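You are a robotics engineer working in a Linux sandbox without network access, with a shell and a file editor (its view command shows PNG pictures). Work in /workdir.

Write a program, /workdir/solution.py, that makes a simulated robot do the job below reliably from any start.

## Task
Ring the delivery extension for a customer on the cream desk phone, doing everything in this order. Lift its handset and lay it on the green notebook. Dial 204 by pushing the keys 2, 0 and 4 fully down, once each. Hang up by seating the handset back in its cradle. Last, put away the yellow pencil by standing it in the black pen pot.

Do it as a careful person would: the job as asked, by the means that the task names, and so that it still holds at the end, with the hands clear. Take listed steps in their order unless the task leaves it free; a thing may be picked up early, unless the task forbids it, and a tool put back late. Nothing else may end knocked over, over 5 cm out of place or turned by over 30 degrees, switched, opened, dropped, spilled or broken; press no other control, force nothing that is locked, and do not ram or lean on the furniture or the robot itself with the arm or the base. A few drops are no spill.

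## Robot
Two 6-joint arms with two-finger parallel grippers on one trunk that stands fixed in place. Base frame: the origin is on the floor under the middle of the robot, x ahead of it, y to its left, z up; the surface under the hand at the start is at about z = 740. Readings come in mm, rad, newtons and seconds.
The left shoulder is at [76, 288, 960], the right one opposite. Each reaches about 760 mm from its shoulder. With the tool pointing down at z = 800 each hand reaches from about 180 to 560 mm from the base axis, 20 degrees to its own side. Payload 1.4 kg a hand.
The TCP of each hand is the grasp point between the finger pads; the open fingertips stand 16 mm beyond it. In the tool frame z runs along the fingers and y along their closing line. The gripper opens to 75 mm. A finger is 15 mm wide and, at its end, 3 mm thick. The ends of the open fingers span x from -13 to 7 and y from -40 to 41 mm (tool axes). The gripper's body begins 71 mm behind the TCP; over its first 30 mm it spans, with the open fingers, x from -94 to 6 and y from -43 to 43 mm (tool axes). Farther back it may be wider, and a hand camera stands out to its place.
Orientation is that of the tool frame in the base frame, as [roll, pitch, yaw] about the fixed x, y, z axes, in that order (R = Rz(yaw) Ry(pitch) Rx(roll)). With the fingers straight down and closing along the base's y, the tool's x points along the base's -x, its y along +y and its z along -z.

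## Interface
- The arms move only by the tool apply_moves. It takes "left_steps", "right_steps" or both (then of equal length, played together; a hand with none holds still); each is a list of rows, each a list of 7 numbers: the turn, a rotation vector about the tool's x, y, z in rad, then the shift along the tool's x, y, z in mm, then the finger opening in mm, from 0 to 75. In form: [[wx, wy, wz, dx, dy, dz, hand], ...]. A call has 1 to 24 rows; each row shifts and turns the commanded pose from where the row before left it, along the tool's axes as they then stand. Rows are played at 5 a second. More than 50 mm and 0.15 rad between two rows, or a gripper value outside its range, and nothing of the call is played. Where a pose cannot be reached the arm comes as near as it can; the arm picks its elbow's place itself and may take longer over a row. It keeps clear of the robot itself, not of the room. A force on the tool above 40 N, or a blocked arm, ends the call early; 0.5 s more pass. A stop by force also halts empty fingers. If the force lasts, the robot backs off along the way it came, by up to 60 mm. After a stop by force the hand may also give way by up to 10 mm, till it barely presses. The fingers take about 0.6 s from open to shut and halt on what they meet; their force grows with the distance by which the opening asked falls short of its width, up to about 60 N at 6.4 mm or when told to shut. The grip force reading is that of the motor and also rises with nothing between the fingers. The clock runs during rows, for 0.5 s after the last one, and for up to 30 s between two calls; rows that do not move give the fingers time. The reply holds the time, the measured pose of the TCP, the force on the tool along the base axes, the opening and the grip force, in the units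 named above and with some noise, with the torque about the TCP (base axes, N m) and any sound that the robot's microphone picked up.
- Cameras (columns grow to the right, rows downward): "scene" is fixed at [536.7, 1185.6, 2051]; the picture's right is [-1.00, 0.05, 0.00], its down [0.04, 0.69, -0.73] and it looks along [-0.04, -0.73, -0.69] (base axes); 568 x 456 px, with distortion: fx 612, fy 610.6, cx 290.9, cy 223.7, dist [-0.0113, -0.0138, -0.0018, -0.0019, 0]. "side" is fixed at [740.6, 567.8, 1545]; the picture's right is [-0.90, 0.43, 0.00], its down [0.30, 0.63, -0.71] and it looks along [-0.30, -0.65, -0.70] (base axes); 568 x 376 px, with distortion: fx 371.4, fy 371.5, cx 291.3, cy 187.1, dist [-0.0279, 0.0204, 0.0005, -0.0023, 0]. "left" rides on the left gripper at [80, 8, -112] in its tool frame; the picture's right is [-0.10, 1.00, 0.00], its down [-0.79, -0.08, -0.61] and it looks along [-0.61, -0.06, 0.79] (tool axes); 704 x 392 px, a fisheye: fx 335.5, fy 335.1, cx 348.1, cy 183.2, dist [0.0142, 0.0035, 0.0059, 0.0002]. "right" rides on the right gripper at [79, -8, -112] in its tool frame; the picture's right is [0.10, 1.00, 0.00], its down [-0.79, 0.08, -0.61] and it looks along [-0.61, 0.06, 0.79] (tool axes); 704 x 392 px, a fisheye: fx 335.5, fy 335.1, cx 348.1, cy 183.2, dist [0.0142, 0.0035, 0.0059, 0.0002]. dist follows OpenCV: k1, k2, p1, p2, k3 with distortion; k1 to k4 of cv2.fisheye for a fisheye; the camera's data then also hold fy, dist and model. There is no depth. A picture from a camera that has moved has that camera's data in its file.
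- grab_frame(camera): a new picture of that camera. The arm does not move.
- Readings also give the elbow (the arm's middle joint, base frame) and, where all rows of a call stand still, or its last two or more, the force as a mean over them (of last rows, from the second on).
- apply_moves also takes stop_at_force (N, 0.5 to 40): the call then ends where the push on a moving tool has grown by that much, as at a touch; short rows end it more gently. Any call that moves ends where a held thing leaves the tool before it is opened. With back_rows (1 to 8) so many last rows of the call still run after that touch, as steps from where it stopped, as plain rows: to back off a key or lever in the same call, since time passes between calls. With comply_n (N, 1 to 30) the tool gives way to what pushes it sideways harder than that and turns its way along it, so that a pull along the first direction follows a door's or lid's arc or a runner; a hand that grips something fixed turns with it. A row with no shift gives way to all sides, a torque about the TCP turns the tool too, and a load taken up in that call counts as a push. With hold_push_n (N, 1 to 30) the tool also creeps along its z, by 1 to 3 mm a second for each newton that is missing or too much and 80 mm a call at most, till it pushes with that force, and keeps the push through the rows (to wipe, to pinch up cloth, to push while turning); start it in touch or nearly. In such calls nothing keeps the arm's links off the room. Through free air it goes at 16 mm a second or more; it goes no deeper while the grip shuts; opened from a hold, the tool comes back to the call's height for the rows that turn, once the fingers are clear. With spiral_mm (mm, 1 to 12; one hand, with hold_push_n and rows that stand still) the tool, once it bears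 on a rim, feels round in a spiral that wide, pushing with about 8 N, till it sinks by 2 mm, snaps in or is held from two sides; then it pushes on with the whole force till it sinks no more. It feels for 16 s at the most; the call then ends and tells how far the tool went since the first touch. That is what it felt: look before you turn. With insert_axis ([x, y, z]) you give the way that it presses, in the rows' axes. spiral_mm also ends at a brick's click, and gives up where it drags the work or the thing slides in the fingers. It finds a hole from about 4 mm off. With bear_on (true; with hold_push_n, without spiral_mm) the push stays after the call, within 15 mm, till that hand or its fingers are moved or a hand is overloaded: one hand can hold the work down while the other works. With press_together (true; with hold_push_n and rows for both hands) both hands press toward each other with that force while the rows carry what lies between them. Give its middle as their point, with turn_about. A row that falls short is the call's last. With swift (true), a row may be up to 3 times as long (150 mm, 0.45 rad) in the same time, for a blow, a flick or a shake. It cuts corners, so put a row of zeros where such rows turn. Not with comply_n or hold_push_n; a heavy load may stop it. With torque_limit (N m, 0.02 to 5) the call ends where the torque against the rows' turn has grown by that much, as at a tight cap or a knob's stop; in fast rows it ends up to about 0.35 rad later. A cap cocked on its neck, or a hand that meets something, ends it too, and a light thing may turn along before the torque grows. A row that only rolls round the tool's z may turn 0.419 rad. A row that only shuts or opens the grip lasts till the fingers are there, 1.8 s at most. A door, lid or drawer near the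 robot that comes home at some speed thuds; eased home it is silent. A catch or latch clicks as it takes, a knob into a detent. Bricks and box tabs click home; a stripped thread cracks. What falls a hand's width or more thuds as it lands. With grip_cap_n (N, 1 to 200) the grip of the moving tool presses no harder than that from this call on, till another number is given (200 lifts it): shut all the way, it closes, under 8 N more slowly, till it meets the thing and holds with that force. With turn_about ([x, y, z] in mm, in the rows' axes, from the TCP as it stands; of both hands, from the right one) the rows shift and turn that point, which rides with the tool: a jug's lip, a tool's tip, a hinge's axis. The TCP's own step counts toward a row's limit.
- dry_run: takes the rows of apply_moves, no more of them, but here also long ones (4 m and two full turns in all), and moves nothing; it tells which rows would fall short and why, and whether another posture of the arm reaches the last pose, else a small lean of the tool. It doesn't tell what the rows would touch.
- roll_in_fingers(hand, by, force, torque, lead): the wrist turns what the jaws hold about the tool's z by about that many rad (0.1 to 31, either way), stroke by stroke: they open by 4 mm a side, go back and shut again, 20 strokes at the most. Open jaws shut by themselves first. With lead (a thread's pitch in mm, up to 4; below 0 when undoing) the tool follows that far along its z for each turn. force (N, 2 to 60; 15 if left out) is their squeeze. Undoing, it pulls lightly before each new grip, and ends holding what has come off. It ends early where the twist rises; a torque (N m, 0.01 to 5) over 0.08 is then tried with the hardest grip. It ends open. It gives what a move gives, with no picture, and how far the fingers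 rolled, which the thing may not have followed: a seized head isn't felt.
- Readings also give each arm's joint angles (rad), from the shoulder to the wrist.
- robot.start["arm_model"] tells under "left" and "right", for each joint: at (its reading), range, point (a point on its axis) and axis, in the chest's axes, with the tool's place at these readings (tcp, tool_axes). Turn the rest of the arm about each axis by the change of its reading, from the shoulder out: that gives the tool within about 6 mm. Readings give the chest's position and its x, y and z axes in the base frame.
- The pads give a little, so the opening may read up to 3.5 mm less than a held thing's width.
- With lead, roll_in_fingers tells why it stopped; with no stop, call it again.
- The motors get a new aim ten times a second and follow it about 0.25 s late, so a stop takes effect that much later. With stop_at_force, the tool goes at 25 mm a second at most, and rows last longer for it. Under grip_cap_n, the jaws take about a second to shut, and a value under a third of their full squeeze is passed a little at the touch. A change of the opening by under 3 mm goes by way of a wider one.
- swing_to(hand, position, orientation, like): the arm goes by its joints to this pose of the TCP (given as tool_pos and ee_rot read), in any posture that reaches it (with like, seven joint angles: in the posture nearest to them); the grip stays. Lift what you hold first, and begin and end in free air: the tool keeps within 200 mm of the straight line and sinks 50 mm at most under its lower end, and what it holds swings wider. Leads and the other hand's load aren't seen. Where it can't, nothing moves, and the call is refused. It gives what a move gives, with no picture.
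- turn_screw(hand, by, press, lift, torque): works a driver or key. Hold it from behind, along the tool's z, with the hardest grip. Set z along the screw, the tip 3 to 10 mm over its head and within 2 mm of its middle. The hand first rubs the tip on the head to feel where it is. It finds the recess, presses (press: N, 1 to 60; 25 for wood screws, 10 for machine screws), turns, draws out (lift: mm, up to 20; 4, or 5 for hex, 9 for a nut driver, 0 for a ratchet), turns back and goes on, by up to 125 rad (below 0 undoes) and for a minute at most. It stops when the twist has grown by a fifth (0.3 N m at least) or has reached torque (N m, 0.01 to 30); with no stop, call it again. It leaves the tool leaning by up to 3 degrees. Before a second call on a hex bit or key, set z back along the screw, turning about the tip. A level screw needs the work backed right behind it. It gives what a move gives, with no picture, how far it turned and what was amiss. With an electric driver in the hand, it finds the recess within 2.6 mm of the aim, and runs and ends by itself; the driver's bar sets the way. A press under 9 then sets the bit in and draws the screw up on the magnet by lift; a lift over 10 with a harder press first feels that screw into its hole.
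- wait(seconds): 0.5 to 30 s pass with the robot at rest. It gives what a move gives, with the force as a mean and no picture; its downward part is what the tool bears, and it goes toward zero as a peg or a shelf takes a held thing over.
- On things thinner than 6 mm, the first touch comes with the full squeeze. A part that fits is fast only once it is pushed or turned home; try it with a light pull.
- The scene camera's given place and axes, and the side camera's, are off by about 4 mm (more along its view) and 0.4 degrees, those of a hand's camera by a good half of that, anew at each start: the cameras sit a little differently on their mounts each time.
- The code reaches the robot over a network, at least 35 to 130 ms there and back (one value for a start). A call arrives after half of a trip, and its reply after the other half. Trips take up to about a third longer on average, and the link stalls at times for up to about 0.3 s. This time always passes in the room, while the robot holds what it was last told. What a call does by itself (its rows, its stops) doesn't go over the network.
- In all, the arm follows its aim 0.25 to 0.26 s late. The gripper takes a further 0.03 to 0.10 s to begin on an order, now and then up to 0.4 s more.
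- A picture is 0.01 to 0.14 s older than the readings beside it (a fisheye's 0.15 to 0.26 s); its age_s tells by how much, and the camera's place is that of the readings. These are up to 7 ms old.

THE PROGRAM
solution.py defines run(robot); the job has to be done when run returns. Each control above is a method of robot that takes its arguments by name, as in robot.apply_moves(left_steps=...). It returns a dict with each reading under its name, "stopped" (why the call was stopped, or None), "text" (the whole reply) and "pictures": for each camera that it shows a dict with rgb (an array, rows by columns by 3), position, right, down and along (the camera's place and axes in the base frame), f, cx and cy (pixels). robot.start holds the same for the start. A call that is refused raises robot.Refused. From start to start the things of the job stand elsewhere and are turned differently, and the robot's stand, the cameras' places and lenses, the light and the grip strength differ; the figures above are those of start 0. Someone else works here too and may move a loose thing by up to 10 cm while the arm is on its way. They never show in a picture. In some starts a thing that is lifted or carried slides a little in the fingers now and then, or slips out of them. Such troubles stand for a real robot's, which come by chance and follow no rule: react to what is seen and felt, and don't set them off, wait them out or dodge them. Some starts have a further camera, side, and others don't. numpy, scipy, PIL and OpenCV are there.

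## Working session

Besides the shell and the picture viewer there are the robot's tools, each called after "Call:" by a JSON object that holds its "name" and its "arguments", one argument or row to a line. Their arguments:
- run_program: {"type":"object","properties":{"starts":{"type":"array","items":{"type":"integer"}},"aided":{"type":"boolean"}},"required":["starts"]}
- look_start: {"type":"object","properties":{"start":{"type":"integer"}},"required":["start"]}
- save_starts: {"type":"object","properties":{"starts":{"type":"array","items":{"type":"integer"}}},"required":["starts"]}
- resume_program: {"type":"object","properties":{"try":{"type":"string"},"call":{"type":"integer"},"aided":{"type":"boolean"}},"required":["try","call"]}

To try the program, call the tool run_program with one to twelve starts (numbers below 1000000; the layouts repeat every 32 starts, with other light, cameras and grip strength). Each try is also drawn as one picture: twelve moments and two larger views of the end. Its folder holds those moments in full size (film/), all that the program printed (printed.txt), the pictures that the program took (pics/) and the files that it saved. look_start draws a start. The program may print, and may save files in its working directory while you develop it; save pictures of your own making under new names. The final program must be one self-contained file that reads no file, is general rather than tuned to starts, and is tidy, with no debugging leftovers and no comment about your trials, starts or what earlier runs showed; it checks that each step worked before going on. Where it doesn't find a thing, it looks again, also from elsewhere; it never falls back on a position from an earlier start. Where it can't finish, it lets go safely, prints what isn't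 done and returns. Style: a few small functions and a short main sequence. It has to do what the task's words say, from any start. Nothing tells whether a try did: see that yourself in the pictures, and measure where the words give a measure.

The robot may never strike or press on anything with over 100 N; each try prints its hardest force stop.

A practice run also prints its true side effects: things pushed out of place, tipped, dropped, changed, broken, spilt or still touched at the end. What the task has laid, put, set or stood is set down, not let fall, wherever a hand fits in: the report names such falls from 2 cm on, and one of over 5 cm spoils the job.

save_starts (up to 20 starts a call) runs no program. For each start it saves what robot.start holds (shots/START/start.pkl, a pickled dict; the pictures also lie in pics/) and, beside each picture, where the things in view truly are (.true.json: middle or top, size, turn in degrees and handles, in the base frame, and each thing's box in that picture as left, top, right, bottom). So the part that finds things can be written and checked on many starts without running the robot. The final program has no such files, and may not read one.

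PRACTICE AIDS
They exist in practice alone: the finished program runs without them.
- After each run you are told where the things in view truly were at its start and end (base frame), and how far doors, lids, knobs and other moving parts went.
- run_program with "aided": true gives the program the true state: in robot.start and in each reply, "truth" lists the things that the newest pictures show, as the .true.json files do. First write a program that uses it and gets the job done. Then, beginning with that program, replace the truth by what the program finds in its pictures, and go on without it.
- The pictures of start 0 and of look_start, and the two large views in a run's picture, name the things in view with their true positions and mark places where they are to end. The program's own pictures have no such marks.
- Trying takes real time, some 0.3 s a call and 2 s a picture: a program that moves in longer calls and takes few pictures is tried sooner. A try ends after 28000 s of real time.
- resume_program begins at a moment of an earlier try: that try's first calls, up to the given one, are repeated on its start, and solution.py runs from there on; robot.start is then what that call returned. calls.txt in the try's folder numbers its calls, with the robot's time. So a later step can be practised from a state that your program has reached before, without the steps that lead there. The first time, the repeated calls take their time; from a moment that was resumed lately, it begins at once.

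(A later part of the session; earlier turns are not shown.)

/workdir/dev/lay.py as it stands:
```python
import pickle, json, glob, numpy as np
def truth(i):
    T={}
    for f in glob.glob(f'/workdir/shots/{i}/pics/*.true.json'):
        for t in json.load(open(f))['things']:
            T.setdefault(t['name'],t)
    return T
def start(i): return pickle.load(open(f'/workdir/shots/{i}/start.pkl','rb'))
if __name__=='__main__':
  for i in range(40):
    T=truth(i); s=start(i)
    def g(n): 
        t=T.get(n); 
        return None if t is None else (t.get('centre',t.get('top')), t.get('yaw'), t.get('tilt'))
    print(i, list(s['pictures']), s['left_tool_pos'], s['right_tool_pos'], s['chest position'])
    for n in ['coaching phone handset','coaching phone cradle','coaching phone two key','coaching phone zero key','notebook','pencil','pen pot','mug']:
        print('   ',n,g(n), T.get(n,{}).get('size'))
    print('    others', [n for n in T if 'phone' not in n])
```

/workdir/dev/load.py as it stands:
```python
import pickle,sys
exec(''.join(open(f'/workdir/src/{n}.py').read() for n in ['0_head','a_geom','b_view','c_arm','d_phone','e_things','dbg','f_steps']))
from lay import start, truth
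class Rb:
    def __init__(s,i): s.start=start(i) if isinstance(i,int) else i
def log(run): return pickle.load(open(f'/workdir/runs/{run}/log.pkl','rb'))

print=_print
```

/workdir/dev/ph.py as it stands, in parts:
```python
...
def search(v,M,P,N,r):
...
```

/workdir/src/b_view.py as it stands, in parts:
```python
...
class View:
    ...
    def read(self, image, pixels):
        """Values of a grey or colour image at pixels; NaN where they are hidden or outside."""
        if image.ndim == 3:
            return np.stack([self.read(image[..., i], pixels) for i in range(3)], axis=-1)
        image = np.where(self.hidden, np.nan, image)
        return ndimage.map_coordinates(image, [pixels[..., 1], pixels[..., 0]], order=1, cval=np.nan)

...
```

```bash
cd /workdir; cat src/e_things.py src/dbg.py src/f_steps.py
```

```text
# ---------------------------------------------------------------- things on the desk
# A thing's frame sits on the desk under its middle, with x along its length.

Thing = namedtuple("Thing", "name length width heights tint")


def greenness(rgb):
    r, g, b = np.moveaxis(rgb, -1, 0)
    return np.clip((g - np.maximum(r, b)) / (g + 0.05) / 0.16 - 0.2, 0, 1)


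def yellowness(rgb):
    r, g, b = np.moveaxis(rgb, -1, 0)
    return np.clip((np.minimum(r, g) - b - 0.6 * np.maximum(0, r - 1.5 * g)) / (r + 0.15) / 0.22 - 0.15, 0, 1)


def darkness(rgb):
    return np.clip((0.55 - rgb.mean(axis=-1)) / 0.2, 0, 1)


NOTEBOOK = Thing("green notebook", 210, 155, [13], greenness)
PENCIL = Thing("yellow pencil", 164, 8, [4], yellowness)
POT = Thing("pen pot", 78, 78, [0, 45, 92], darkness)


def plan_view(view, image, x, y, height):
    """An image as it lies on a level plane over the desk."""
    return view.read(image, view.project(np.dstack([x, y, 0 * x + DESK + height])))


def balanced(view):
    """The picture's colours as fractions of the desk's."""
    x, y = np.mgrid[280:680:8, -450:450:8]
    colours = plan_view(view, view.rgb, x, y, 0).reshape(-1, 3)
    colours = colours[np.isfinite(colours[:, 0])]
    if len(colours) < 50:
        return view.rgb / 200
    return view.rgb / np.median(colours[colours.sum(axis=1) >= np.percentile(colours.sum(axis=1), 60)], axis=0)


def mean_over(image, weights):
    return cv2.filter2D(image, -1, weights / weights.sum(), borderType=cv2.BORDER_CONSTANT)


def spot(view, thing, near, half=(250, 250), cell=2):
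    """Where a view best shows a thing, in a field round a pose: how well (0 to 1), and its pose."""
    x, y = np.meshgrid(*(np.arange(m - h, m + h, cell) for m, h in zip(near[:2, 3], half)), indexing="ij")
    tint = thing.tint(balanced(view))
    shape = np.fmin.reduce([plan_view(view, tint, x, y, height) for height in thing.heights])
    unseen, shape = np.float32(np.isnan(shape)), np.float32(np.nan_to_num(shape))
    shape = ndimage.white_tophat(shape, int((1.4 * thing.width + 12) / cell))
    radius = int(np.hypot(thing.length, thing.width) / 2 + 25) // cell
    a, b = np.mgrid[-radius:radius + 1, -radius:radius + 1] * cell
    best = (0, None)
    for yaw in np.radians(np.arange(0, 180, 2.5)):
        outside = np.maximum(abs(a * np.cos(yaw) + b * np.sin(yaw)) - thing.length / 2,
                             abs(b * np.cos(yaw) - a * np.sin(yaw)) - thing.width / 2)
        inside = np.clip(0.5 - outside / cell, 0, 1)
        rim = np.clip(1 - abs(outside - 9) / 9, 0, 1)
        scores = mean_over(shape + 0.3 * unseen, inside) - mean_over(shape, rim)
        at = np.unravel_index(scores.argmax(), scores.shape)
        if scores[at] > best[0]:
            best = (scores[at], shift(x[at], y[at], DESK) @ turn("z", np.degrees(yaw)))
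    return best


def overviews(arm):
    """Views of the desk, one after the other: from the fixed cameras, then from the hand."""
    for camera in ("scene", "side"):
        if camera in arm.robot.start["pictures"]:
            yield View(arm.robot.grab_frame(camera=camera)["pictures"][camera])
    for x, y in [(400, 0.4), (400, -0.2), (400, 1.1), (560, 0.7), (560, 0)]:
        point = np.array([x, y * arm.shoulder[1], DESK])
        arm.move(arm.viewpoint(point, 440, arm.bearing(point), 80))
        yield arm.look()


def inspect(arm, thing, guess):
    """Looks down on a thing from close by. Returns its pose, or None."""
    for _ in range(3):
        arm.move(arm.viewpoint(guess[:3, 3], 410, arm.bearing(guess[:3, 3]), 84))
        score, pose = spot(arm.look(), thing, guess)
        DEBUG_THING("inspect", thing, score, pose)
        if score < 0.35:
            return None
        if score > 0.6 and gap(pose, guess)[0] < 45:
            return pose
        guess = pose
    return None


def find(arm, thing):
    arm.rise()
    for view in overviews(arm):
        score, guess = spot(view, thing, shift(450, 0.6 * arm.shoulder[1], DESK), (270, 400), 3)
        DEBUG_THING("overview", thing, score, guess)
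        if score > 0.28 and (pose := inspect(arm, thing, guess)) is not None:
            return pose
    raise Unfinished(f"the {thing.name} was not found")


import pickle
np.set_printoptions(precision=1, suppress=True, linewidth=170)
LOG=[]; VIEWS=[]; STATE={'truth':{}, 'n':0, 'moves':[]}
NAMES={'green notebook':'notebook','yellow pencil':'pencil','pen pot':'pen pot','handset':'coaching phone handset'}
OUT=open('debug.txt','w')
_print=print
def print(*a,**k):
    _print(*a,**k,file=OUT,flush=True)
def DEBUG(*a):
    print('[%d]'%STATE['n'],*[round(float(x),2) if isinstance(x,(float,np.floating)) else x for x in a])
def DEBUG_MOVE(arm,d,a): STATE['moves'].append((STATE['n'],round(float(d),1),round(float(a),1)))
def DEBUG_LAG(x): print('%.1f'%x,end=' '); return x
def DEBUG_VIEW(arm,view):
    VIEWS.append(dict(n=STATE['n'],side=arm.side,picture=view.picture,pose=view.pose.copy(),hidden=view.hidden.copy(),tool=arm.pose(),phone=arm.phone,truth=dict(STATE['truth']),opening=float(arm.reading('opening'))))
def true_phone():
    t=STATE['truth'].get('coaching phone cradle')
    if t:
        yaw=t['yaw']+90; c=apply(shift(t['top'])@turn('z',yaw),[-32.6,-103,0]); return phone_pose(c[0],c[1],yaw)
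def DEBUG_PHONE(arm,view):
    VIEWS[-1].update(pose=view.pose.copy(),tool=arm.pose(),phone=arm.phone)
    P=true_phone()
    DEBUG(arm.side,'offs',np.degrees(arm.offsets),arm.base,'phone',arm.phone[:3,3] if P is None else (arm.phone-P)[:3,3],round(heading(-arm.phone[:3,2]),1))
def DEBUG_THING(tag,thing,score,pose):
    t=STATE['truth'].get(NAMES.get(thing.name))
    DEBUG(tag,thing.name,score,None if pose is None else (pose[:2,3].round().tolist(),round(heading(pose[:3,0]))),t and (t['centre'],t['yaw'],t['tilt']))
def DEBUG_TRUTH(tag,name):
    t=STATE['truth'].get(NAMES.get(name,name)); DEBUG(tag,name,t and (t['centre'],t['yaw'],t['tilt']))
class Spy:
    def __init__(s,r):
        s.r=r; s.start=r.start; s.Refused=r.Refused; s.note(r.start)
    def note(s,out):
        for t in out.get('truth') or []: STATE['truth'][t['name']]=t
    def __getattr__(s,n):
        def f(**k):
            out=getattr(s.r,n)(**k); STATE['n']+=1; s.note(out)
            LOG.append((n,k,{a:b for a,b in out.items() if a!='pictures' or k.get('camera') in ('scene','side')}))
            extra=[x for x in out['text'].split('\n') if not x.startswith(('time','left_','right_','chest','taken','stops so')) and 'joints allow' not in x]
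            if extra or out['stopped']: DEBUG('  !',out.get('time'),out['stopped'],extra)
            return out
        return f
def save(): pickle.dump(dict(log=LOG,views=VIEWS,moves=STATE['moves']),open('log.pkl','wb'))
# ---------------------------------------------------------------- the handset
# Its frame sits under its middle, level with what it rests on, with x toward the earpiece.

CRADLE = shift(-103, 46.5, -3.4) @ turn("z", 90)
GRASPS = [hand_pose([along, 0, 27], 0, pitch) for pitch, along in [(75, 0), (65, 0), (65, -15), (60, -15), (60, -27)]]


def choose(arms, options):
    """The first arm that reaches all the poses of one of its options, and that option."""
    for arm in arms:
        if arm.phone is None:
            find_phone(arm)
        for option, poses in options(arm):
            if arm.reaches(*poses):
                DEBUG("chose", arm.side, [arm.solve(T)[0].round(2).tolist() for T in poses[:1]])
                return arm, option
        arm.park()
    raise Unfinished("neither arm reaches")


def resting_pose(arm, notebook, grasp):
    """The handset lengthwise on the notebook, turned as little as may be."""
    natural = heading(-arm.phone[:3, 2]) - 10
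    poses = [(notebook @ shift(0, 0, 13) @ turn("z", end + skew), skew) for end in (0, 180) for skew in range(-24, 25, 4)]
    poses.sort(key=lambda p: abs((heading(p[0][:3, 0]) - natural + 180) % 360 - 180) + abs(p[1]) ** 2 / 30)
    return next((T for T, _ in poses if arm.reaches(T @ grasp, shift(45 * UP) @ T @ grasp)), poses[0][0])


def take_from_cradle(job):
    arm, grasp = job.arm, job.grasp
    arm.grip(64)
    arm.move(arm.phone @ CRADLE @ grasp @ shift(0, 0, -130))
    view = close_in(arm, [CRADLE @ grasp @ shift(0, 0, -back) for back in (80, 35)])
    job.idle = read_display(arm, view)
    arm.settle(arm.phone @ CRADLE @ grasp, step=12)
    see_phone(arm)
    DEBUG("at grasp", (inv(arm.phone @ CRADLE) @ arm.pose() @ inv(grasp))[:3, 3])
    arm.settle(arm.phone @ CRADLE @ grasp, step=12)
    arm.take(36, 50)
    DEBUG_HELD(arm, grasp)
    for lift in (24, 70):
        arm.move(arm.phone @ CRADLE @ shift(8 + 0.15 * lift, 0, lift) @ grasp, lift / 4)
        DEBUG("lift", (inv(arm.phone @ CRADLE) @ arm.pose() @ inv(grasp))[:3, 3], arm.reading("opening"))
    DEBUG_HELD(arm, grasp)


def find_handset(job, guess):
    arm = job.arm
    arm.grip(75)
    arm.rise(200)
    arm.move(arm.viewpoint(guess[:3, 3], 410, arm.bearing(guess[:3, 3]), 84))
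    arm.look()
    DEBUG_TRUTH("find", "handset")
    t = STATE["truth"]["coaching phone handset"]
    if t["tilt"] > 8:
        arm.park()
        for camera in ("scene", "side"):
            arm.robot.grab_frame(camera=camera)
        raise Unfinished("tilted")
    T = shift(np.array(t["centre"]) - [0, 0, 19.5]) @ turn("z", t["yaw"] + 90)
    P = true_phone()
    return T if job.first is None else job.first[0] @ inv(job.first[1]) @ T


def take_from_desk(job, handset):
    arm, grasp = job.arm, job.grasp
    arm.settle(shift(70 * UP) @ handset @ grasp, 2)
    arm.look()
    arm.settle(handset @ grasp, step=15)
    arm.take(36, 50)
    DEBUG_HELD(arm, grasp)
    arm.move(shift(70 * UP) @ handset @ grasp, 20)


def put_on_notebook(job, notebook):
    arm, grasp = job.arm, job.grasp
    rest = resting_pose(arm, notebook, grasp)
    arm.move(shift(80 * UP) @ rest @ grasp, 25)
    arm.settle(shift(45 * UP) @ rest @ grasp, 3, 20)
    DEBUG_THING("hover", NOTEBOOK, *spot(arm.look(), NOTEBOOK, notebook))
    DEBUG_HELD(arm, grasp)
    DEBUG("touch", arm.touch(shift(25 * UP) @ rest @ grasp, -UP, 48), (inv(rest) @ arm.pose() @ inv(grasp))[:3, 3])
    arm.move(arm.pose())
    DEBUG_HELD(arm, grasp)
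    arm.grip(70)
    rest = arm.pose() @ inv(grasp)
    t = STATE["truth"]["coaching phone handset"]
    job.first = rest, shift(np.array(t["centre"]) - [0, 0, 19.5]) @ turn("z", t["yaw"] + 90)
    arm.move(shift(90 * UP) @ arm.pose(), 20)
    return rest


def lay_handset(job):
    job.arm, job.grasp = choose(job.arms, lambda arm: [(g, [arm.phone @ CRADLE @ shift(0, 0, -4) @ g]) for g in GRASPS])
    notebook, job.handset, job.first = find(job.arm, NOTEBOOK), None, None
    for _ in range(4):
        try:
            take_from_cradle(job) if job.handset is None else take_from_desk(job, job.handset)
            job.handset = find_handset(job, put_on_notebook(job, notebook))
            break
        except Dropped:
            DEBUG("DROPPED", job.arm.pose()[:3, 3])
            job.handset = find_handset(job, shift(*job.arm.pose()[:2, 3], DESK))
    job.arm.park()


def put_in_cradle(job):
    arm, grasp = job.arm, job.grasp
    arm.move(arm.phone @ CRADLE @ shift(18, 0, 80) @ grasp, 25)
    close_in(arm, [CRADLE @ shift(14, 0, 50) @ grasp])
    for along, aside in [(14, 0), (22, 3), (22, -3), (14, 0)]:
        close_in(arm, [CRADLE @ shift(along, aside, 24) @ grasp])
        seat = arm.phone @ CRADLE
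        arm.settle(seat @ shift(along, aside, 24) @ grasp)
        DEBUG_HELD(arm, grasp)
        arm.touch(seat @ shift(along, aside, 17) @ grasp, -seat[:3, 2], 32)
        place = (inv(seat) @ arm.pose() @ inv(grasp))[:3, 3]
        DEBUG("touch", place)
        DEBUG_HELD(arm, grasp)
        if place[2] < 5:
            break
    start = shift(1.5 * seat[:3, 2]) @ arm.pose()
    arm.move(start)
    DEBUG("slide", arm.touch(shift(-4 * seat[:3, 0]) @ start, -seat[:3, 0], along + 4), (inv(seat) @ arm.pose() @ inv(grasp))[:3, 3])
    arm.move(arm.pose())
    DEBUG_HELD(arm, grasp)
    arm.grip(64)
    arm.move(seat @ grasp @ shift(0, 0, -50), 12)


def hang_up(job):
    arm, grasp = job.arm, job.grasp
    for _ in range(4):
        try:
            take_from_desk(job, find_handset(job, job.handset))
            put_in_cradle(job)
            break
        except Dropped:
            DEBUG("DROPPED", arm.pose()[:3, 3])
            job.handset = shift(*job.arm.pose()[:2, 3], DESK)
    view = close_in(arm, [CRADLE @ grasp @ shift(0, 0, -70)])
    DEBUG("display", likeness(job.idle, read_display(arm, view)))
    DEBUG_TRUTH("seated", "handset")
    arm.move(arm.phone @ CRADLE @ grasp @ shift(0, 0, -130))
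    arm.look()
    arm.park()


# ---------------------------------------------------------------- dialling

NUMBER = "204"


def pointer_for(arm, key):
    """The tool's pose with its shut tip on a key, in the phone's frame; None if out of reach.

    It is the steepest that the arm reaches, so that the wrist stays above the things on the desk."""
    side = np.sign(arm.shoulder[1])
    for lean, yaw in product(range(20, -16, -5), (12, 20)):
        pointer = (shift(*KEYS[key], 0) @ turn("y", -side * yaw) @ hand_pose([0, 0, 0], 90, 90 + lean, -side * 90)
                   @ shift(4 - TIP[0], 0, -TIP[2]))
        if arm.reaches(arm.phone @ shift(0, 0, -14) @ pointer, arm.phone @ shift(0, 0, 25) @ pointer):
            return pointer
    return None


def press_key(arm, key, pointer):
    """Pushes a key down until it clicks and a little more, and makes sure that the phone took it."""
    def over(height, up=0):
        return shift(0, up, height) @ pointer

    for _ in range(3):
        before = read_display(arm, close_in(arm, [over(20)]))
        arm.move(arm.phone @ over(13))
        beyond_click = 0
        for lag in arm.creep(arm.phone @ over(7), -arm.phone[:3, 2], 28):
            DEBUG(" push", lag, inv(arm.phone)[:3] @ arm.pose() @ inv(pointer) @ [*KEYS[key], 0, 1] - [*KEYS[key], 0], arm.phone[:3, 2] @ arm.reading("wrist_force"))
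            beyond_click += bool(beyond_click or "click" in arm.readings["text"])
            if beyond_click > 3 or lag > 12:
                break
        arm.move(arm.phone @ over(10, 5), 4)
        DEBUG(" back", inv(arm.phone)[:3] @ arm.pose() @ inv(pointer) @ [*KEYS[key], 0, 1] - [*KEYS[key], 0])
        after = read_display(arm, close_in(arm, [over(20)]))
        DEBUG("key", key, beyond_click, likeness(before, after))
        if beyond_click or likeness(before, after) < 0.7:
            return
    raise Unfinished(f"key {key} did not go down")


def dial(job):
    for arm in job.arms[::-1]:
        if arm.phone is None:
            find_phone(arm)
        if all(pointer_for(arm, key) is not None for key in NUMBER):
            break
        arm.park()
    arm.grip(0)
    pointer = pointer_for(arm, NUMBER[0])
    arm.move(arm.phone @ shift(0, 30, 100) @ pointer)
    close_in(arm, [shift(0, 10, 55) @ pointer])
    for key in NUMBER:
        pointer = pointer_for(arm, key)
        DEBUG("pointer", key, (arm.phone @ pointer)[:3, 2].round(2).tolist())
        press_key(arm, key, pointer)
    arm.move(arm.phone @ shift(0, 30, 100) @ pointer)
    arm.park()


# ---------------------------------------------------------------- the pencil
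# It is taken near one end; `pinch` is the tool's pose in a frame at the other end, with x along the pencil.

PINCHES = [shift(147, 0, 0) @ hand_pose([0, 0, 0], yaw, pitch) @ shift(-corner, 0, -16)
           for yaw, pitch, corner in [(0, 112, -5), (0, 105, -5), (0, 98, -5), (0, 90, -5), (180, 57, 7)]]


def standing(pot, yaw, height, lean=0):
    """The pencil's frame when it stands over the pot's middle."""
    return shift(pot[:3, 3] + height * UP) @ turn("z", yaw) @ turn("y", lean - 90) @ shift(0, 0, -3.5)


def clearance(arm, tool, pot):
    """How far the open gripper stays from the pot and the pens that lean out of it."""
    points = apply(inv(pot) @ tool, np.vstack([*arm.gripper(34), BODY]))
    aside = abs(points[:, :2]).max(axis=1)
    return min(np.maximum(aside - 39, points[:, 2] - 95).min(), np.maximum(aside - 58, points[:, 2] - 128).min() + 4)


def pencil_options(arm, pencil, pot):
    for room, pinch, end in product((12, 3), PINCHES, (0, 180)):
        grasp = turn("z", end) @ shift(-91, 0, 0) @ pinch
        if clearance(arm, pencil @ grasp, pot) > room and arm.reaches(pencil @ grasp, pencil @ shift(0, 0, 35) @ grasp):
            for yaw in arm.bearing(pot[:3, 3]) + np.array([0, 30, -30, 60, -60, 90, -90, 120, -120]):
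                yield (grasp, pinch, yaw), [standing(pot, yaw, height, lean) @ pinch for height, lean in [(-5, 0), (0, 12), (140, 0)]]


def take_pencil(arm, pencil, grasp):
    arm.grip(34)
    arm.move(pencil @ shift(0, 0, 200) @ grasp)
    for height in (130, 45):
        arm.settle(pencil @ shift(0, 0, height) @ grasp, 2.5)
        score, seen = spot(arm.look(), PENCIL, pencil)
        DEBUG_THING("near", PENCIL, score, seen)
        pencil = seen if seen[:3, 0] @ pencil[:3, 0] > 0 else seen @ turn("z", 180)
    arm.settle(pencil @ shift(0, 0, 24) @ grasp, 1.5, 15)
    DEBUG("touch", arm.touch(pencil @ shift(0, 0, 16) @ grasp, -UP, 40), (inv(pencil) @ arm.pose() @ inv(grasp))[:3, 3])
    arm.move(arm.pose())
    arm.look()
    arm.take(2.5, 11)
    arm.move(shift(35 * UP) @ arm.pose(), 12)


def put_in_pot(job, arm, pot, pinch, yaw):
    DEBUG_HELD(arm, pinch, "pencil")
    arm.rise(160)
    tool = arm.pose()
    arm.move(shift(pot[:3, 3] + 230 * UP - apply(tool @ inv(pinch), [100, 0, 0])) @ tool)
    score, pot = spot(arm.look(), POT, pot)
    DEBUG_THING("over", POT, score, pot)
    DEBUG_HELD(arm, pinch, "pencil")
    arm.settle(standing(pot, yaw, 150) @ pinch, 3, 25)
    arm.settle(standing(pot, yaw, 110) @ pinch, 2, 15)
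    DEBUG_HELD(arm, pinch, "pencil")
    arm.settle(standing(pot, yaw, 45) @ pinch, 2, 10)
    DEBUG("touch", arm.touch(standing(pot, yaw, 22) @ pinch, -UP, 36), (arm.pose() @ inv(pinch))[:3, 3])
    upright = shift(UP) @ arm.pose()
    foot = shift((upright @ inv(pinch))[:3, 3]) @ frame(pot[:3, :3])
    leans = [foot @ turn(axis, angle) @ inv(foot) @ upright for axis in "xy" for angle in (19, -19)]
    leans.sort(key=lambda T: -T[:3, 3] @ upright[:3, 2])
    arm.settle(next((T for T in leans if arm.reaches(T)), upright), 3, 10)
    DEBUG_HELD(arm, pinch, "pencil")
    arm.grip(34)
    arm.move(shift(50 * UP) @ arm.pose() @ shift(0, 0, -70), 15)
    return pot


def stow_pencil(job):
    arms = sorted((arm for arm in job.arms[::-1]), key=lambda arm: arm.phone is None)
    for _ in range(4):
        pot, pencil = find(arms[0], POT), find(arms[0], PENCIL)
        arm, (grasp, pinch, yaw) = choose(arms, lambda arm: pencil_options(arm, pencil, pot))
        DEBUG("pinch", pinch[:3, 2], "yaw", yaw, "clear", clearance(arm, pencil @ grasp, pot))
        try:
            take_pencil(arm, pencil, grasp)
            pot = put_in_pot(job, arm, pot, pinch, yaw)
            break
        except Dropped:
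            DEBUG("DROPPED", arm.pose()[:3, 3])
    arm.rise(260)
    arm.grip(75)
    arm.move(arm.viewpoint(pot[:3, 3] + 90 * UP, 330, arm.bearing(pot[:3, 3]), 84))
    arm.look()
    DEBUG_TRUTH("stowed", "pencil")
    for arm in job.arms:
        arm.park()


def DEBUG_HELD(arm, grasp, name="handset"):
    arm.look()
    T = arm.pose() @ inv(grasp) @ (shift(0, 0, 19.5) if name == "handset" else shift(91, 0, 3.5))
    DEBUG_TRUTH(f"held {arm.reading('opening')} est {T[:3, 3]} {heading(T[:3, 0]):.0f} {np.degrees(np.arcsin(T[2, 0])):.0f}", name)


def run(robot):
    robot = Spy(robot)
    readings = dict(robot.start)
    job = SimpleNamespace(arms=[Arm(robot, side, readings) for side in ("left", "right")])
    try:
        for arm in job.arms[::-1]:
            arm.park()
        for arm in job.arms:
            arm.align_camera()
            arm.park()
        for step in (lay_handset, dial, hang_up, stow_pencil):
            DEBUG("=====", step.__name__)
            step(job)
    except Exception:
        import traceback; print(traceback.format_exc())
    finally:
        save()
```

```bash
cd /workdir; ls runs | tail -30; ls dev; grep -n "=====" runs/011_start15/debug.txt; sed -n '/===== dial/,/===== hang_up/p' runs/011_start15/debug.txt | cut -c1-200; cat dev/jt.py dev/disp.py
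```

```text
003_start0
004_start0
005_start0
006_start1
006_start2
006_start4
007_start0
008_start0
009_start0
009_start4
010_start1
010_start10
010_start15
010_start17
010_start26
010_start3
010_start5
010_start8
011_start1
011_start15
011_start26
011_start5
ba.py
c.png
cal.py
cam.py
col.py
crop.py
debug.txt
disp.py
ex1.py
ex2.py
ex3.py
ex4.py
ex_head.py
fing.pkl
fing.py
fing2.py
fr.py
g.png
g1.png
grid.py
hs.py
hs2.py
hs3.py
hs4.py
jt.py
kin.py
lay.py
load.py
m_left0.png
m_left1.png
m_right0.png
m_right1.png
m_scene0.png
m_scene1.png
mont.py
p1.py
p2.py
ph.py
reach.py
reach2.py
sol_v1.py
t1.py
t2.py
t3.py
t4.py
t5.py
t6.py
t7.py
t8.py
t9.py
tab.py
views.pkl
views2.pkl
views3.pkl
vw.py
3:[14] ===== lay_handset
29:[89] ===== dial
84:[163] ===== hang_up
102:[232] ===== stow_pencil
[89] ===== dial
[92] search phone 0.44 [ 715.9 -120.   812.3] 0.0
[95] track False 269 276
[95] right offs [ 0.   0.  -0.  -0.1  0.8 -0.3] [-0.4  2.3  0.8] phone [  6.  -12.2  -0.6] -2.5
[100] track False 118 243
[100] track True 228 243
[100] right offs [ 0.   0.2 -0.   0.4  1.  -1.2] [1.6 3.4 2.8] phone [ 4.1 -1.6  0.5] -1.8
[100] pointer 2 [0.7, 0.19, -0.69]
[105] track False 196 223
[105] right offs [ 0.   0.3 -0.   0.4  1.  -1.3] [2.  3.6 3.3] phone [2.7 1.7 0.6] -1.6
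[108]  push -0.09 [-0.2 -1.   5.4] 5.6
[109]  push 0.69 [-0.6 -0.9  4.7] 6.58
[110]  push 0.64 [-0.7 -0.3  3.1] 7.32
[111]  push 0.07 [-1.  -0.1  1.1] 11.2
[112]   ! 127.1 None ['heard: click']
[112]  push 0.48 [-1.2  0.3 -0. ] 7.7
[113]  push 1.41 [-1.3  0.3 -0.6] 9.11
[114]  push 2.58 [-1.   0.1 -0.9] 8.71
[115]  push 3.71 [-0.7  0.2 -1.3] 13.46
[116]  back [ 0.  -5.3  4.1]
[120] track False 201 218
[120] right offs [ 0.   0.3 -0.   0.4  1.  -1.3] [2.  3.6 3.4] phone [2.9 1.8 0.1] -1.7
[120] key 2 4 0.4
[120] pointer 0 [0.56, 0.18, -0.81]
[124] track False 177 197
[124] right offs [ 0.   0.3 -0.   0.4  1.1 -1.3] [1.9 3.8 3.3] phone [ 2.7  0.4 -0.6] -1.4
[127]  push 0.15 [ 0.8 -1.2  5.7] 7.63
[128]  push 0.74 [0.  1.8 4.7] 6.47
[129]  push 0.61 [-0.   1.7  3.1] 6.67
[130]  push 0.33 [0.1 1.9 1.3] 7.35
[131]   ! 144.2 None ['heard: click']
[131]  push 1.14 [0.  1.8 0.6] 8.0
[132]  push 2.12 [0.3 2.  0.1] 6.87
[133]  push 3.19 [ 0.3  2.  -0.3] 7.69
[134]  push 4.56 [ 0.1  1.8 -0.4] 10.27
[135]  back [-0.4 -5.7  6.5]
[138] track False 192 204
[138] right offs [ 0.   0.3 -0.   0.4  1.1 -1.2] [1.9 3.9 3.2] phone [3.2 0.8 0.5] -1.6
[138] key 0 4 0.4
[138] pointer 4 [0.63, 0.19, -0.75]
[145] track False 129 142
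[145] right offs [ 0.   0.3 -0.   0.4  1.1 -1.2] [1.9 3.9 3.2] phone [2.9 0.6 0. ] -1.6
[148]  push 0.2 [-0.4  0.6  5.7] 7.73
[149]  push 1.03 [-0.5  1.1  5. ] 10.96
[150]  push -0.21 [-0.6  0.1  2.3] 8.38
[151]  push -0.06 [-0.6  0.2  0.9] 7.45
[152]   ! 163.5 None ['heard: click']
[152]  push 0.85 [-0.7  0.2  0.4] 8.54
[153]  push 2.29 [-0.4  0.1  0.3] 8.2
[154]  push 2.96 [-0.7 -0.  -0.5] 9.89
[155]  push 4.26 [-0.9 -0.3 -0.7] 14.74
[156]  back [-0.  -5.4  5.3]
[160] track False 138 146
[160] right offs [ 0.   0.3 -0.   0.4  1.1 -1.3] [1.9 4.  3.3] phone [2.5 1.8 0. ] -1.3
[160] key 4 4 0.99
[163] ===== hang_up
exec(open('load.py').read())
run,side,n0,n1=sys.argv[1],sys.argv[2],int(sys.argv[3]),int(sys.argv[4])
i=int(run.split('start')[1]); s=start(i%32); R=dict(s); a=Arm(Rb(i%32),side,R); a.low-=1; a.high+=1
L=log(run)['log']; C=None; last=None
for n,(name,k,out) in enumerate(L,1):
    rows=k.get(side+'_steps')
    if C is None: C=a.read_pose(); off=inv(a.chain(a.joints())[0])@C
    for r in rows or []: C=C@twist(np.array(r[:6]))
    if side+'_joint angles' in out: R.update(out)
    if out.get('stopped'): C=a.read_pose()
    if n0<=n<=n1 and rows:
        q=a.joints(); off=inv(a.chain(q)[0])@a.read_pose(); qc=a.solve(C@inv(off),q)[0]; 
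        if last is None: last=q
        print(n,len(rows),'cmd-read',((qc-q)*1000).round().astype(int),'moved',((q-last)*1000).round().astype(int),a.reading('tool_pos'),(C[:3,3]-a.reading('tool_pos')),'click' in out['text']); last=q
exec(open('load.py').read())
from PIL import Image
rows=[]
for run in sys.argv[1:]:
    L=log(run); row=[]
    txt=open(f'../runs/{run}/debug.txt').read()
    import re
    ns=[int(m) for m in re.findall(r'\[(\d+)\] (?:key \d|display)',txt)]
    first=[v['n'] for v in L['views'] if v['opening']<1 and v['phone'] is not None]
    for n in ([first[1]] if first else [])+ns:
        v=min(L['views'],key=lambda v:abs(v['n']-n)); V=View(v['picture'],v['pose'])
        x,y=np.meshgrid(np.arange(-48,52,.6),np.arange(134,80,-.6))
        row.append(np.nan_to_num(V.read(V.light,V.project(np.dstack([x,y,0*x+2]),v['phone'])))**2)
    row+= [0*row[0]]*(7-len(row)); rows.append(np.hstack(row[:7]))
Image.fromarray(np.uint8(np.vstack(rows).clip(0,255))).save('g.png')
```

```bash
cd /workdir; ls runs/011_start15; cat runs/011_start15/printed.txt | head -60; sed -n '120,140p' runs/011_start15/calls.txt | cut -c1-220; cat dev/load.py; cd dev; python3 disp.py 009_start0 009_start4 010_start1 010_start3 010_start5 010_start8 010_start10 010_start15 010_start17 010_start26 011_start1 011_start5 011_start15 011_start26
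```

```text
calls.txt
debug.txt
film
film.png
log.pkl
pics
printed.txt
solution.py
120 134.4 s grab_frame
121 135.8 s apply_moves
122 136.8 s apply_moves
123 137.9 s wait
124 138.0 s grab_frame
125 139.1 s apply_moves
126 140.1 s apply_moves
127 140.9 s apply_moves
128 141.8 s apply_moves
129 142.6 s apply_moves
130 143.4 s apply_moves
131 144.2 s apply_moves
132 145.0 s apply_moves
133 145.8 s apply_moves
134 146.7 s apply_moves
135 148.1 s apply_moves
136 149.1 s apply_moves
137 150.2 s wait
138 150.3 s grab_frame
139 151.7 s apply_moves
140 152.8 s apply_moves
import pickle,sys
exec(''.join(open(f'/workdir/src/{n}.py').read() for n in ['0_head','a_geom','b_view','c_arm','d_phone','e_things','dbg','f_steps']))
from lay import start, truth
class Rb:
    def __init__(s,i): s.start=start(i) if isinstance(i,int) else i
def log(run): return pickle.load(open(f'/workdir/runs/{run}/log.pkl','rb'))

print=_print
```

View /workdir/dev/g.png

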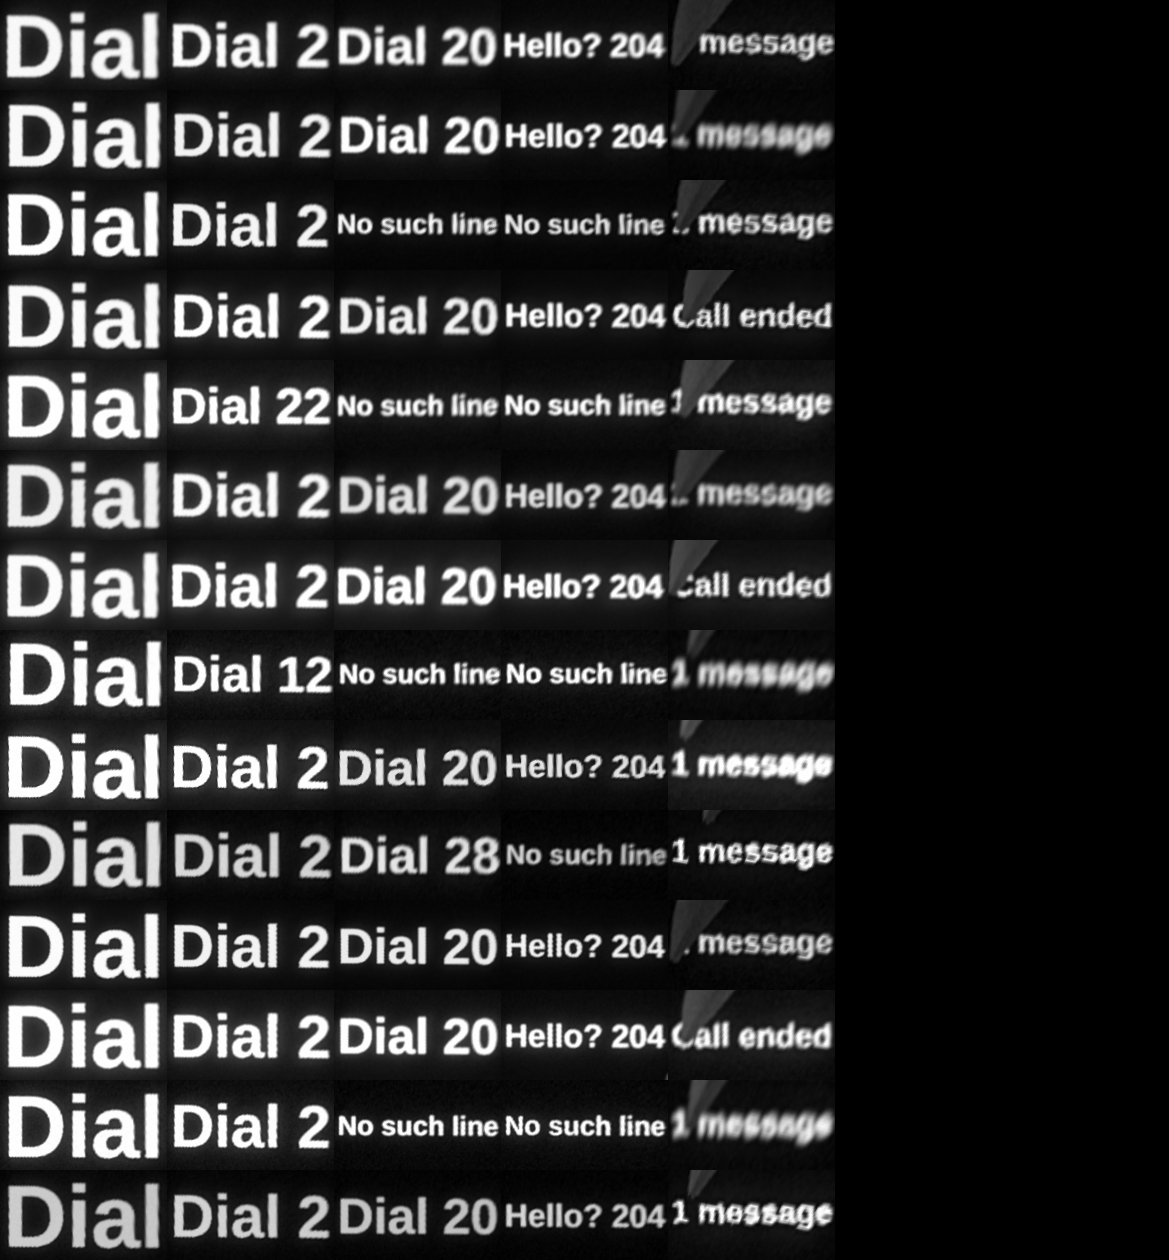

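```bash
cd /workdir/dev; cat > hold.py <<'E'
exec(open('load.py').read())
import re
for run in sys.argv[1:]:
    L=log(run)['log']; txt=open(f'../runs/{run}/debug.txt').read()
    ends=[int(m) for m in re.findall(r'\[(\d+)\] key \d',txt)]
    a=int(re.search(r'\[(\d+)\] ===== dial',txt).group(1))
    print(run)
    for e in ends:
        s=''
        for n in range(a+1,e+1):
            name,k,out=L[n-1]
            heard=[x for x in out['text'].split('\n') if x.startswith('heard')]
            if heard or s:
                rows=k.get('left_steps') or k.get('right_steps') or []
                s+=' | %d t%.1f r%d dz%.1f %s'%(n,out.get('time',0),len(rows),sum(r[5] for r in rows),heard or '')
        print('   ',s[:330]); a=e
E
python3 hold.py 009_start0 009_start4 010_start1 010_start3 010_start5 010_start8 010_start10 010_start17 011_start1 011_start5 011_start15 011_start26
```

```text
009_start0
     | 84 t97.5 r2 dz1.9 ['heard: click'] | 85 t98.7 r2 dz2.0  | 86 t99.8 r2 dz1.0  | 87 t100.8 r2 dz1.6  | 88 t102.3 r5 dz-22.6  | 89 t103.3 r2 dz-13.8  | 90 t104.3 r2 dz2.7  | 91 t105.3 r2 dz-2.7  | 92 t106.3 r0 dz0.0  | 93 t0.0 r0 dz0.0 
     | 109 t122.2 r2 dz1.4 ['heard: click'] | 110 t123.2 r2 dz1.8  | 111 t124.2 r2 dz1.4  | 112 t125.2 r2 dz1.5  | 113 t126.7 r5 dz-23.5  | 114 t127.7 r2 dz-14.4  | 115 t128.8 r0 dz0.0  | 116 t0.0 r0 dz0.0 
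     | 133 t145.5 r2 dz1.5 ['heard: click'] | 134 t146.4 r2 dz1.5  | 135 t147.4 r2 dz1.4  | 136 t148.4 r2 dz1.5  | 137 t150.0 r5 dz-25.3  | 138 t151.2 r2 dz-11.9  | 139 t152.1 r2 dz2.8  | 140 t153.2 r0 dz0.0  | 141 t0.0 r0 dz0.0 
009_start4
     | 91 t109.0 r2 dz1.6 ['heard: click'] | 92 t110.0 r2 dz1.5  | 93 t111.0 r2 dz1.5  | 94 t112.0 r2 dz1.5  | 95 t113.3 r4 dz-18.9  | 96 t114.3 r2 dz-14.5  | 97 t115.4 r0 dz0.0  | 98 t0.0 r0 dz0.0 
     | 110 t127.1 r2 dz1.5 ['heard: click'] | 111 t128.1 r2 dz1.4  | 112 t129.1 r2 dz1.7  | 113 t130.1 r2 dz1.4  | 114 t131.6 r5 dz-20.2  | 115 t132.6 r2 dz-14.0  | 116 t133.6 r2 dz4.4  | 117 t134.6 r2 dz1.6  | 118 t135.6 r2 dz0.4  | 119 t136.7 r0 dz0.0  | 120 t0.0 r0 dz0.0 
     | 129 t145.4 r2 dz1.6 ['heard: click'] | 130 t146.4 r2 dz1.4  | 131 t147.4 r2 dz1.8  | 132 t148.4 r2 dz0.9  | 133 t150.0 r5 dz-18.8  | 134 t150.9 r2 dz-15.8  | 135 t152.0 r0 dz0.0  | 136 t0.0 r0 dz0.0 
010_start1
     | 92 t101.4 r2 dz1.6 ['heard: click'] | 93 t102.4 r2 dz1.4  | 94 t103.3 r2 dz1.5  | 95 t104.3 r2 dz1.4  | 96 t105.9 r5 dz-22.5  | 97 t106.9 r2 dz-15.0  | 98 t107.8 r2 dz4.9  | 99 t108.9 r0 dz0.0  | 100 t0.0 r0 dz0.0 
     | 110 t118.3 r2 dz4.6 ['heard: click'] | 111 t119.2 r2 dz-0.7  | 112 t120.2 r2 dz3.6  | 113 t121.1 r2 dz1.6  | 114 t122.7 r5 dz-20.6  | 115 t123.6 r2 dz-12.7  | 116 t124.7 r0 dz0.0  | 117 t0.0 r0 dz0.0 
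     | 131 t137.9 r2 dz1.3 ['heard: click'] | 132 t138.8 r2 dz1.7  | 133 t139.8 r2 dz1.5  | 134 t140.7 r2 dz1.5  | 135 t142.2 r5 dz-22.5  | 136 t143.2 r2 dz-14.3  | 137 t144.2 r2 dz3.1  | 138 t145.2 r0 dz0.0  | 139 t0.0 r0 dz0.0 
010_start3
     | 92 t106.0 r2 dz0.2 ['heard: click'] | 93 t107.0 r2 dz1.8  | 94 t108.0 r2 dz1.5  | 95 t109.0 r2 dz1.5  | 96 t110.6 r5 dz-22.9  | 97 t111.6 r2 dz-14.8  | 98 t112.6 r2 dz5.7  | 99 t113.6 r2 dz1.9  | 100 t114.6 r2 dz1.2  | 101 t115.7 r0 dz0.0  | 102 t0.0 r0 dz0.0 
     | 120 t133.6 r2 dz1.6 ['heard: click'] | 121 t134.5 r2 dz1.5  | 122 t135.5 r2 dz1.5  | 123 t136.5 r2 dz1.4  | 124 t138.1 r5 dz-22.5  | 125 t139.1 r2 dz-13.8  | 126 t140.1 r2 dz2.4  | 127 t141.2 r0 dz0.0  | 128 t0.0 r0 dz0.0 
     | 148 t161.6 r2 dz1.9 ['heard: click'] | 149 t162.7 r2 dz1.4  | 150 t163.7 r2 dz1.6  | 151 t164.7 r2 dz1.5  | 152 t166.3 r5 dz-25.6  | 153 t167.4 r2 dz-11.3  | 154 t168.4 r2 dz4.7  | 155 t169.4 r2 dz-2.6  | 156 t170.3 r2 dz-0.7  | 157 t171.3 r2 dz4.2  | 158 t172.4 r0 dz0.0  | 159 t0.0 r0 dz0.0 
010_start5
     | 93 t108.8 r2 dz1.4 ['heard: click'] | 94 t109.8 r2 dz0.7  | 95 t110.8 r2 dz2.4  | 96 t111.8 r2 dz1.8  | 97 t113.3 r5 dz-21.6  | 98 t114.3 r2 dz-15.1  | 99 t115.3 r2 dz5.6  | 100 t116.3 r2 dz1.7  | 101 t117.3 r2 dz2.5  | 102 t118.4 r0 dz0.0  | 103 t0.0 r0 dz0.0 
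     | 118 t133.1 r2 dz1.5 ['heard: click'] | 119 t134.1 r2 dz1.4  | 120 t135.1 r2 dz1.6  | 121 t136.0 r2 dz1.6  | 122 t137.6 r5 dz-22.3  | 123 t138.7 r2 dz-13.6  | 124 t139.8 r0 dz0.0  | 125 t0.0 r0 dz0.0 
     | 142 t156.8 r2 dz1.3 ['heard: click'] | 143 t157.8 r2 dz2.5  | 144 t158.7 r2 dz0.6  | 145 t159.7 r2 dz1.5  | 146 t161.3 r5 dz-24.1  | 147 t162.3 r2 dz-14.2  | 148 t163.3 r2 dz0.4  | 149 t164.3 r2 dz4.6  | 150 t165.3 r2 dz-2.6  | 151 t166.4 r0 dz0.0  | 152 t0.0 r0 dz0.0 
010_start8
     | 91 t110.6 r2 dz1.2 ['heard: click'] | 92 t111.7 r2 dz1.5  | 93 t112.7 r2 dz1.5  | 94 t113.7 r2 dz1.6  | 95 t115.2 r4 dz-20.9  | 96 t116.3 r2 dz-11.4  | 97 t117.4 r0 dz0.0  | 98 t0.0 r0 dz0.0 
     | 108 t127.8 r2 dz2.7 ['heard: click'] | 109 t128.8 r2 dz-0.3  | 110 t129.9 r2 dz3.3  | 111 t130.9 r2 dz1.5  | 112 t132.3 r4 dz-20.5  | 113 t133.3 r2 dz-12.0  | 114 t134.5 r0 dz0.0  | 115 t0.0 r0 dz0.0 
     | 125 t144.9 r2 dz1.4 ['heard: click'] | 126 t145.9 r2 dz1.5  | 127 t147.0 r2 dz1.5  | 128 t148.0 r2 dz1.5  | 129 t149.4 r4 dz-20.5  | 130 t150.5 r2 dz-11.7  | 131 t151.6 r0 dz0.0  | 132 t0.0 r0 dz0.0 
010_start10
     | 93 t114.5 r2 dz0.8 ['heard: click'] | 94 t115.6 r2 dz2.2  | 95 t116.7 r2 dz1.0  | 96 t117.7 r2 dz1.8  | 97 t119.2 r4 dz-22.8  | 98 t120.2 r2 dz-12.7  | 99 t121.4 r0 dz0.0  | 100 t0.0 r0 dz0.0 
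     | 115 t137.2 r2 dz1.1 ['heard: click'] | 116 t138.3 r2 dz1.7  | 117 t139.3 r2 dz1.5  | 118 t140.4 r2 dz1.5  | 119 t141.8 r4 dz-22.9  | 120 t142.9 r2 dz-12.3  | 121 t143.9 r2 dz5.2  | 122 t145.1 r0 dz0.0  | 123 t0.0 r0 dz0.0 
     | 139 t162.0 r2 dz1.6 ['heard: click'] | 140 t163.0 r2 dz1.6  | 141 t164.1 r2 dz1.5  | 142 t165.2 r2 dz1.5  | 143 t166.6 r4 dz-24.5  | 144 t167.8 r2 dz-10.9  | 145 t168.9 r0 dz0.0  | 146 t0.0 r0 dz0.0 
010_start17
     | 99 t118.3 r2 dz1.5 ['heard: click'] | 100 t119.3 r2 dz1.5  | 101 t120.3 r2 dz1.6  | 102 t121.4 r2 dz1.6  | 103 t122.8 r4 dz-20.8  | 104 t123.8 r2 dz-13.5  | 105 t124.9 r2 dz3.1  | 106 t125.9 r2 dz-0.3  | 107 t126.9 r2 dz-1.0  | 108 t128.0 r0 dz0.0  | 109 t0.0 r0 dz0.0 
     | 122 t141.6 r2 dz1.4 ['heard: click'] | 123 t142.6 r2 dz1.4  | 124 t143.7 r2 dz1.6  | 125 t144.7 r2 dz1.5  | 126 t146.1 r4 dz-18.7  | 127 t147.1 r2 dz-13.5  | 128 t148.2 r2 dz4.7  | 129 t149.3 r0 dz0.0  | 130 t0.0 r0 dz0.0 
     | 141 t160.8 r2 dz1.5 ['heard: click'] | 142 t161.9 r2 dz1.6  | 143 t162.9 r2 dz1.5  | 144 t163.9 r2 dz1.4  | 145 t165.3 r4 dz-19.2  | 146 t166.4 r2 dz-13.7  | 147 t167.4 r2 dz4.7  | 148 t168.5 r0 dz0.0  | 149 t0.0 r0 dz0.0 
011_start1
     | 121 t128.3 r1 dz1.4 ['heard: click'] | 122 t129.0 r1 dz1.4  | 123 t129.9 r1 dz1.4  | 124 t130.6 r1 dz1.4  | 125 t132.0 r4 dz-21.5  | 126 t132.9 r2 dz-14.7  | 127 t133.9 r2 dz1.4  | 128 t134.9 r0 dz0.0  | 129 t0.0 r0 dz0.0 
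     | 141 t144.8 r1 dz1.4 ['heard: click'] | 142 t145.6 r1 dz1.4  | 143 t146.5 r1 dz1.4  | 144 t147.3 r1 dz1.4  | 145 t148.6 r4 dz-21.7  | 146 t149.6 r2 dz-12.6  | 147 t150.6 r2 dz6.5  | 148 t151.7 r0 dz0.0  | 149 t0.0 r0 dz0.0 
     | 160 t161.2 r1 dz1.4 ['heard: click'] | 161 t162.0 r1 dz1.4  | 162 t162.7 r1 dz1.4  | 163 t163.5 r1 dz1.4  | 164 t164.9 r4 dz-20.9  | 165 t165.8 r2 dz-13.0  | 166 t166.8 r0 dz0.0  | 167 t0.0 r0 dz0.0 
011_start5
     | 107 t121.0 r1 dz1.4 ['heard: click'] | 108 t121.8 r1 dz1.4  | 109 t122.6 r1 dz1.5  | 110 t123.4 r1 dz1.5  | 111 t125.0 r5 dz-21.6  | 112 t126.0 r2 dz-14.8  | 113 t127.0 r2 dz5.9  | 114 t128.1 r0 dz0.0  | 115 t0.0 r0 dz0.0 
     | 127 t138.7 r1 dz1.4 ['heard: click'] | 128 t139.5 r1 dz1.4  | 129 t140.3 r1 dz1.4  | 130 t141.1 r1 dz1.4  | 131 t142.5 r4 dz-21.3  | 132 t143.5 r2 dz-13.4  | 133 t144.5 r2 dz6.1  | 134 t145.5 r2 dz-0.2  | 135 t146.4 r2 dz4.9  | 136 t147.5 r2 dz3.0  | 137 t148.5 r0 dz0.0  | 138 t0.0 r0 dz0.0 
     | 151 t160.2 r1 dz1.4 ['heard: click'] | 152 t161.0 r1 dz1.4  | 153 t161.8 r1 dz1.4  | 154 t162.6 r1 dz1.4  | 155 t164.0 r4 dz-19.0  | 156 t165.2 r2 dz-12.2  | 157 t166.2 r2 dz-0.3  | 158 t167.2 r0 dz0.0  | 159 t0.0 r0 dz0.0 
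011_start15
     | 112 t127.1 r1 dz1.5 ['heard: click'] | 113 t127.9 r1 dz1.4  | 114 t128.8 r1 dz1.5  | 115 t129.6 r1 dz1.5  | 116 t131.2 r5 dz-18.7  | 117 t132.2 r2 dz-16.0  | 118 t133.2 r2 dz6.8  | 119 t134.3 r0 dz0.0  | 120 t0.0 r0 dz0.0 
     | 131 t144.2 r1 dz1.4 ['heard: click'] | 132 t145.0 r1 dz1.4  | 133 t145.8 r1 dz1.4  | 134 t146.7 r1 dz1.4  | 135 t148.1 r4 dz-18.7  | 136 t149.1 r2 dz-14.4  | 137 t150.2 r0 dz0.0  | 138 t0.0 r0 dz0.0 
     | 152 t163.5 r1 dz1.4 ['heard: click'] | 153 t164.4 r1 dz1.4  | 154 t165.2 r1 dz1.4  | 155 t166.1 r1 dz1.4  | 156 t167.5 r4 dz-20.2  | 157 t168.6 r2 dz-15.2  | 158 t169.6 r2 dz7.9  | 159 t170.7 r0 dz0.0  | 160 t0.0 r0 dz0.0 
011_start26
     | 109 t124.0 r1 dz1.5 ['heard: click'] | 110 t124.8 r1 dz1.5  | 111 t125.7 r1 dz1.5  | 112 t126.5 r1 dz1.5  | 113 t128.1 r5 dz-20.3  | 114 t129.1 r2 dz-17.0  | 115 t130.1 r2 dz7.0  | 116 t131.1 r2 dz0.5  | 117 t132.2 r0 dz0.0  | 118 t0.0 r0 dz0.0 
     | 129 t142.1 r1 dz1.4 ['heard: click'] | 130 t142.9 r1 dz1.4  | 131 t143.7 r1 dz1.4  | 132 t144.6 r1 dz1.4  | 133 t146.2 r5 dz-26.0  | 134 t147.2 r2 dz-9.5  | 135 t148.3 r0 dz0.0  | 136 t0.0 r0 dz0.0 
     | 149 t160.1 r1 dz1.5 ['heard: click'] | 150 t160.9 r1 dz1.5  | 151 t161.8 r1 dz1.5  | 152 t162.6 r1 dz1.5  | 153 t164.2 r5 dz-18.8  | 154 t165.2 r2 dz-15.7  | 155 t166.2 r2 dz4.9  | 156 t167.2 r2 dz0.2  | 157 t168.3 r0 dz0.0  | 158 t0.0 r0 dz0.0 
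```

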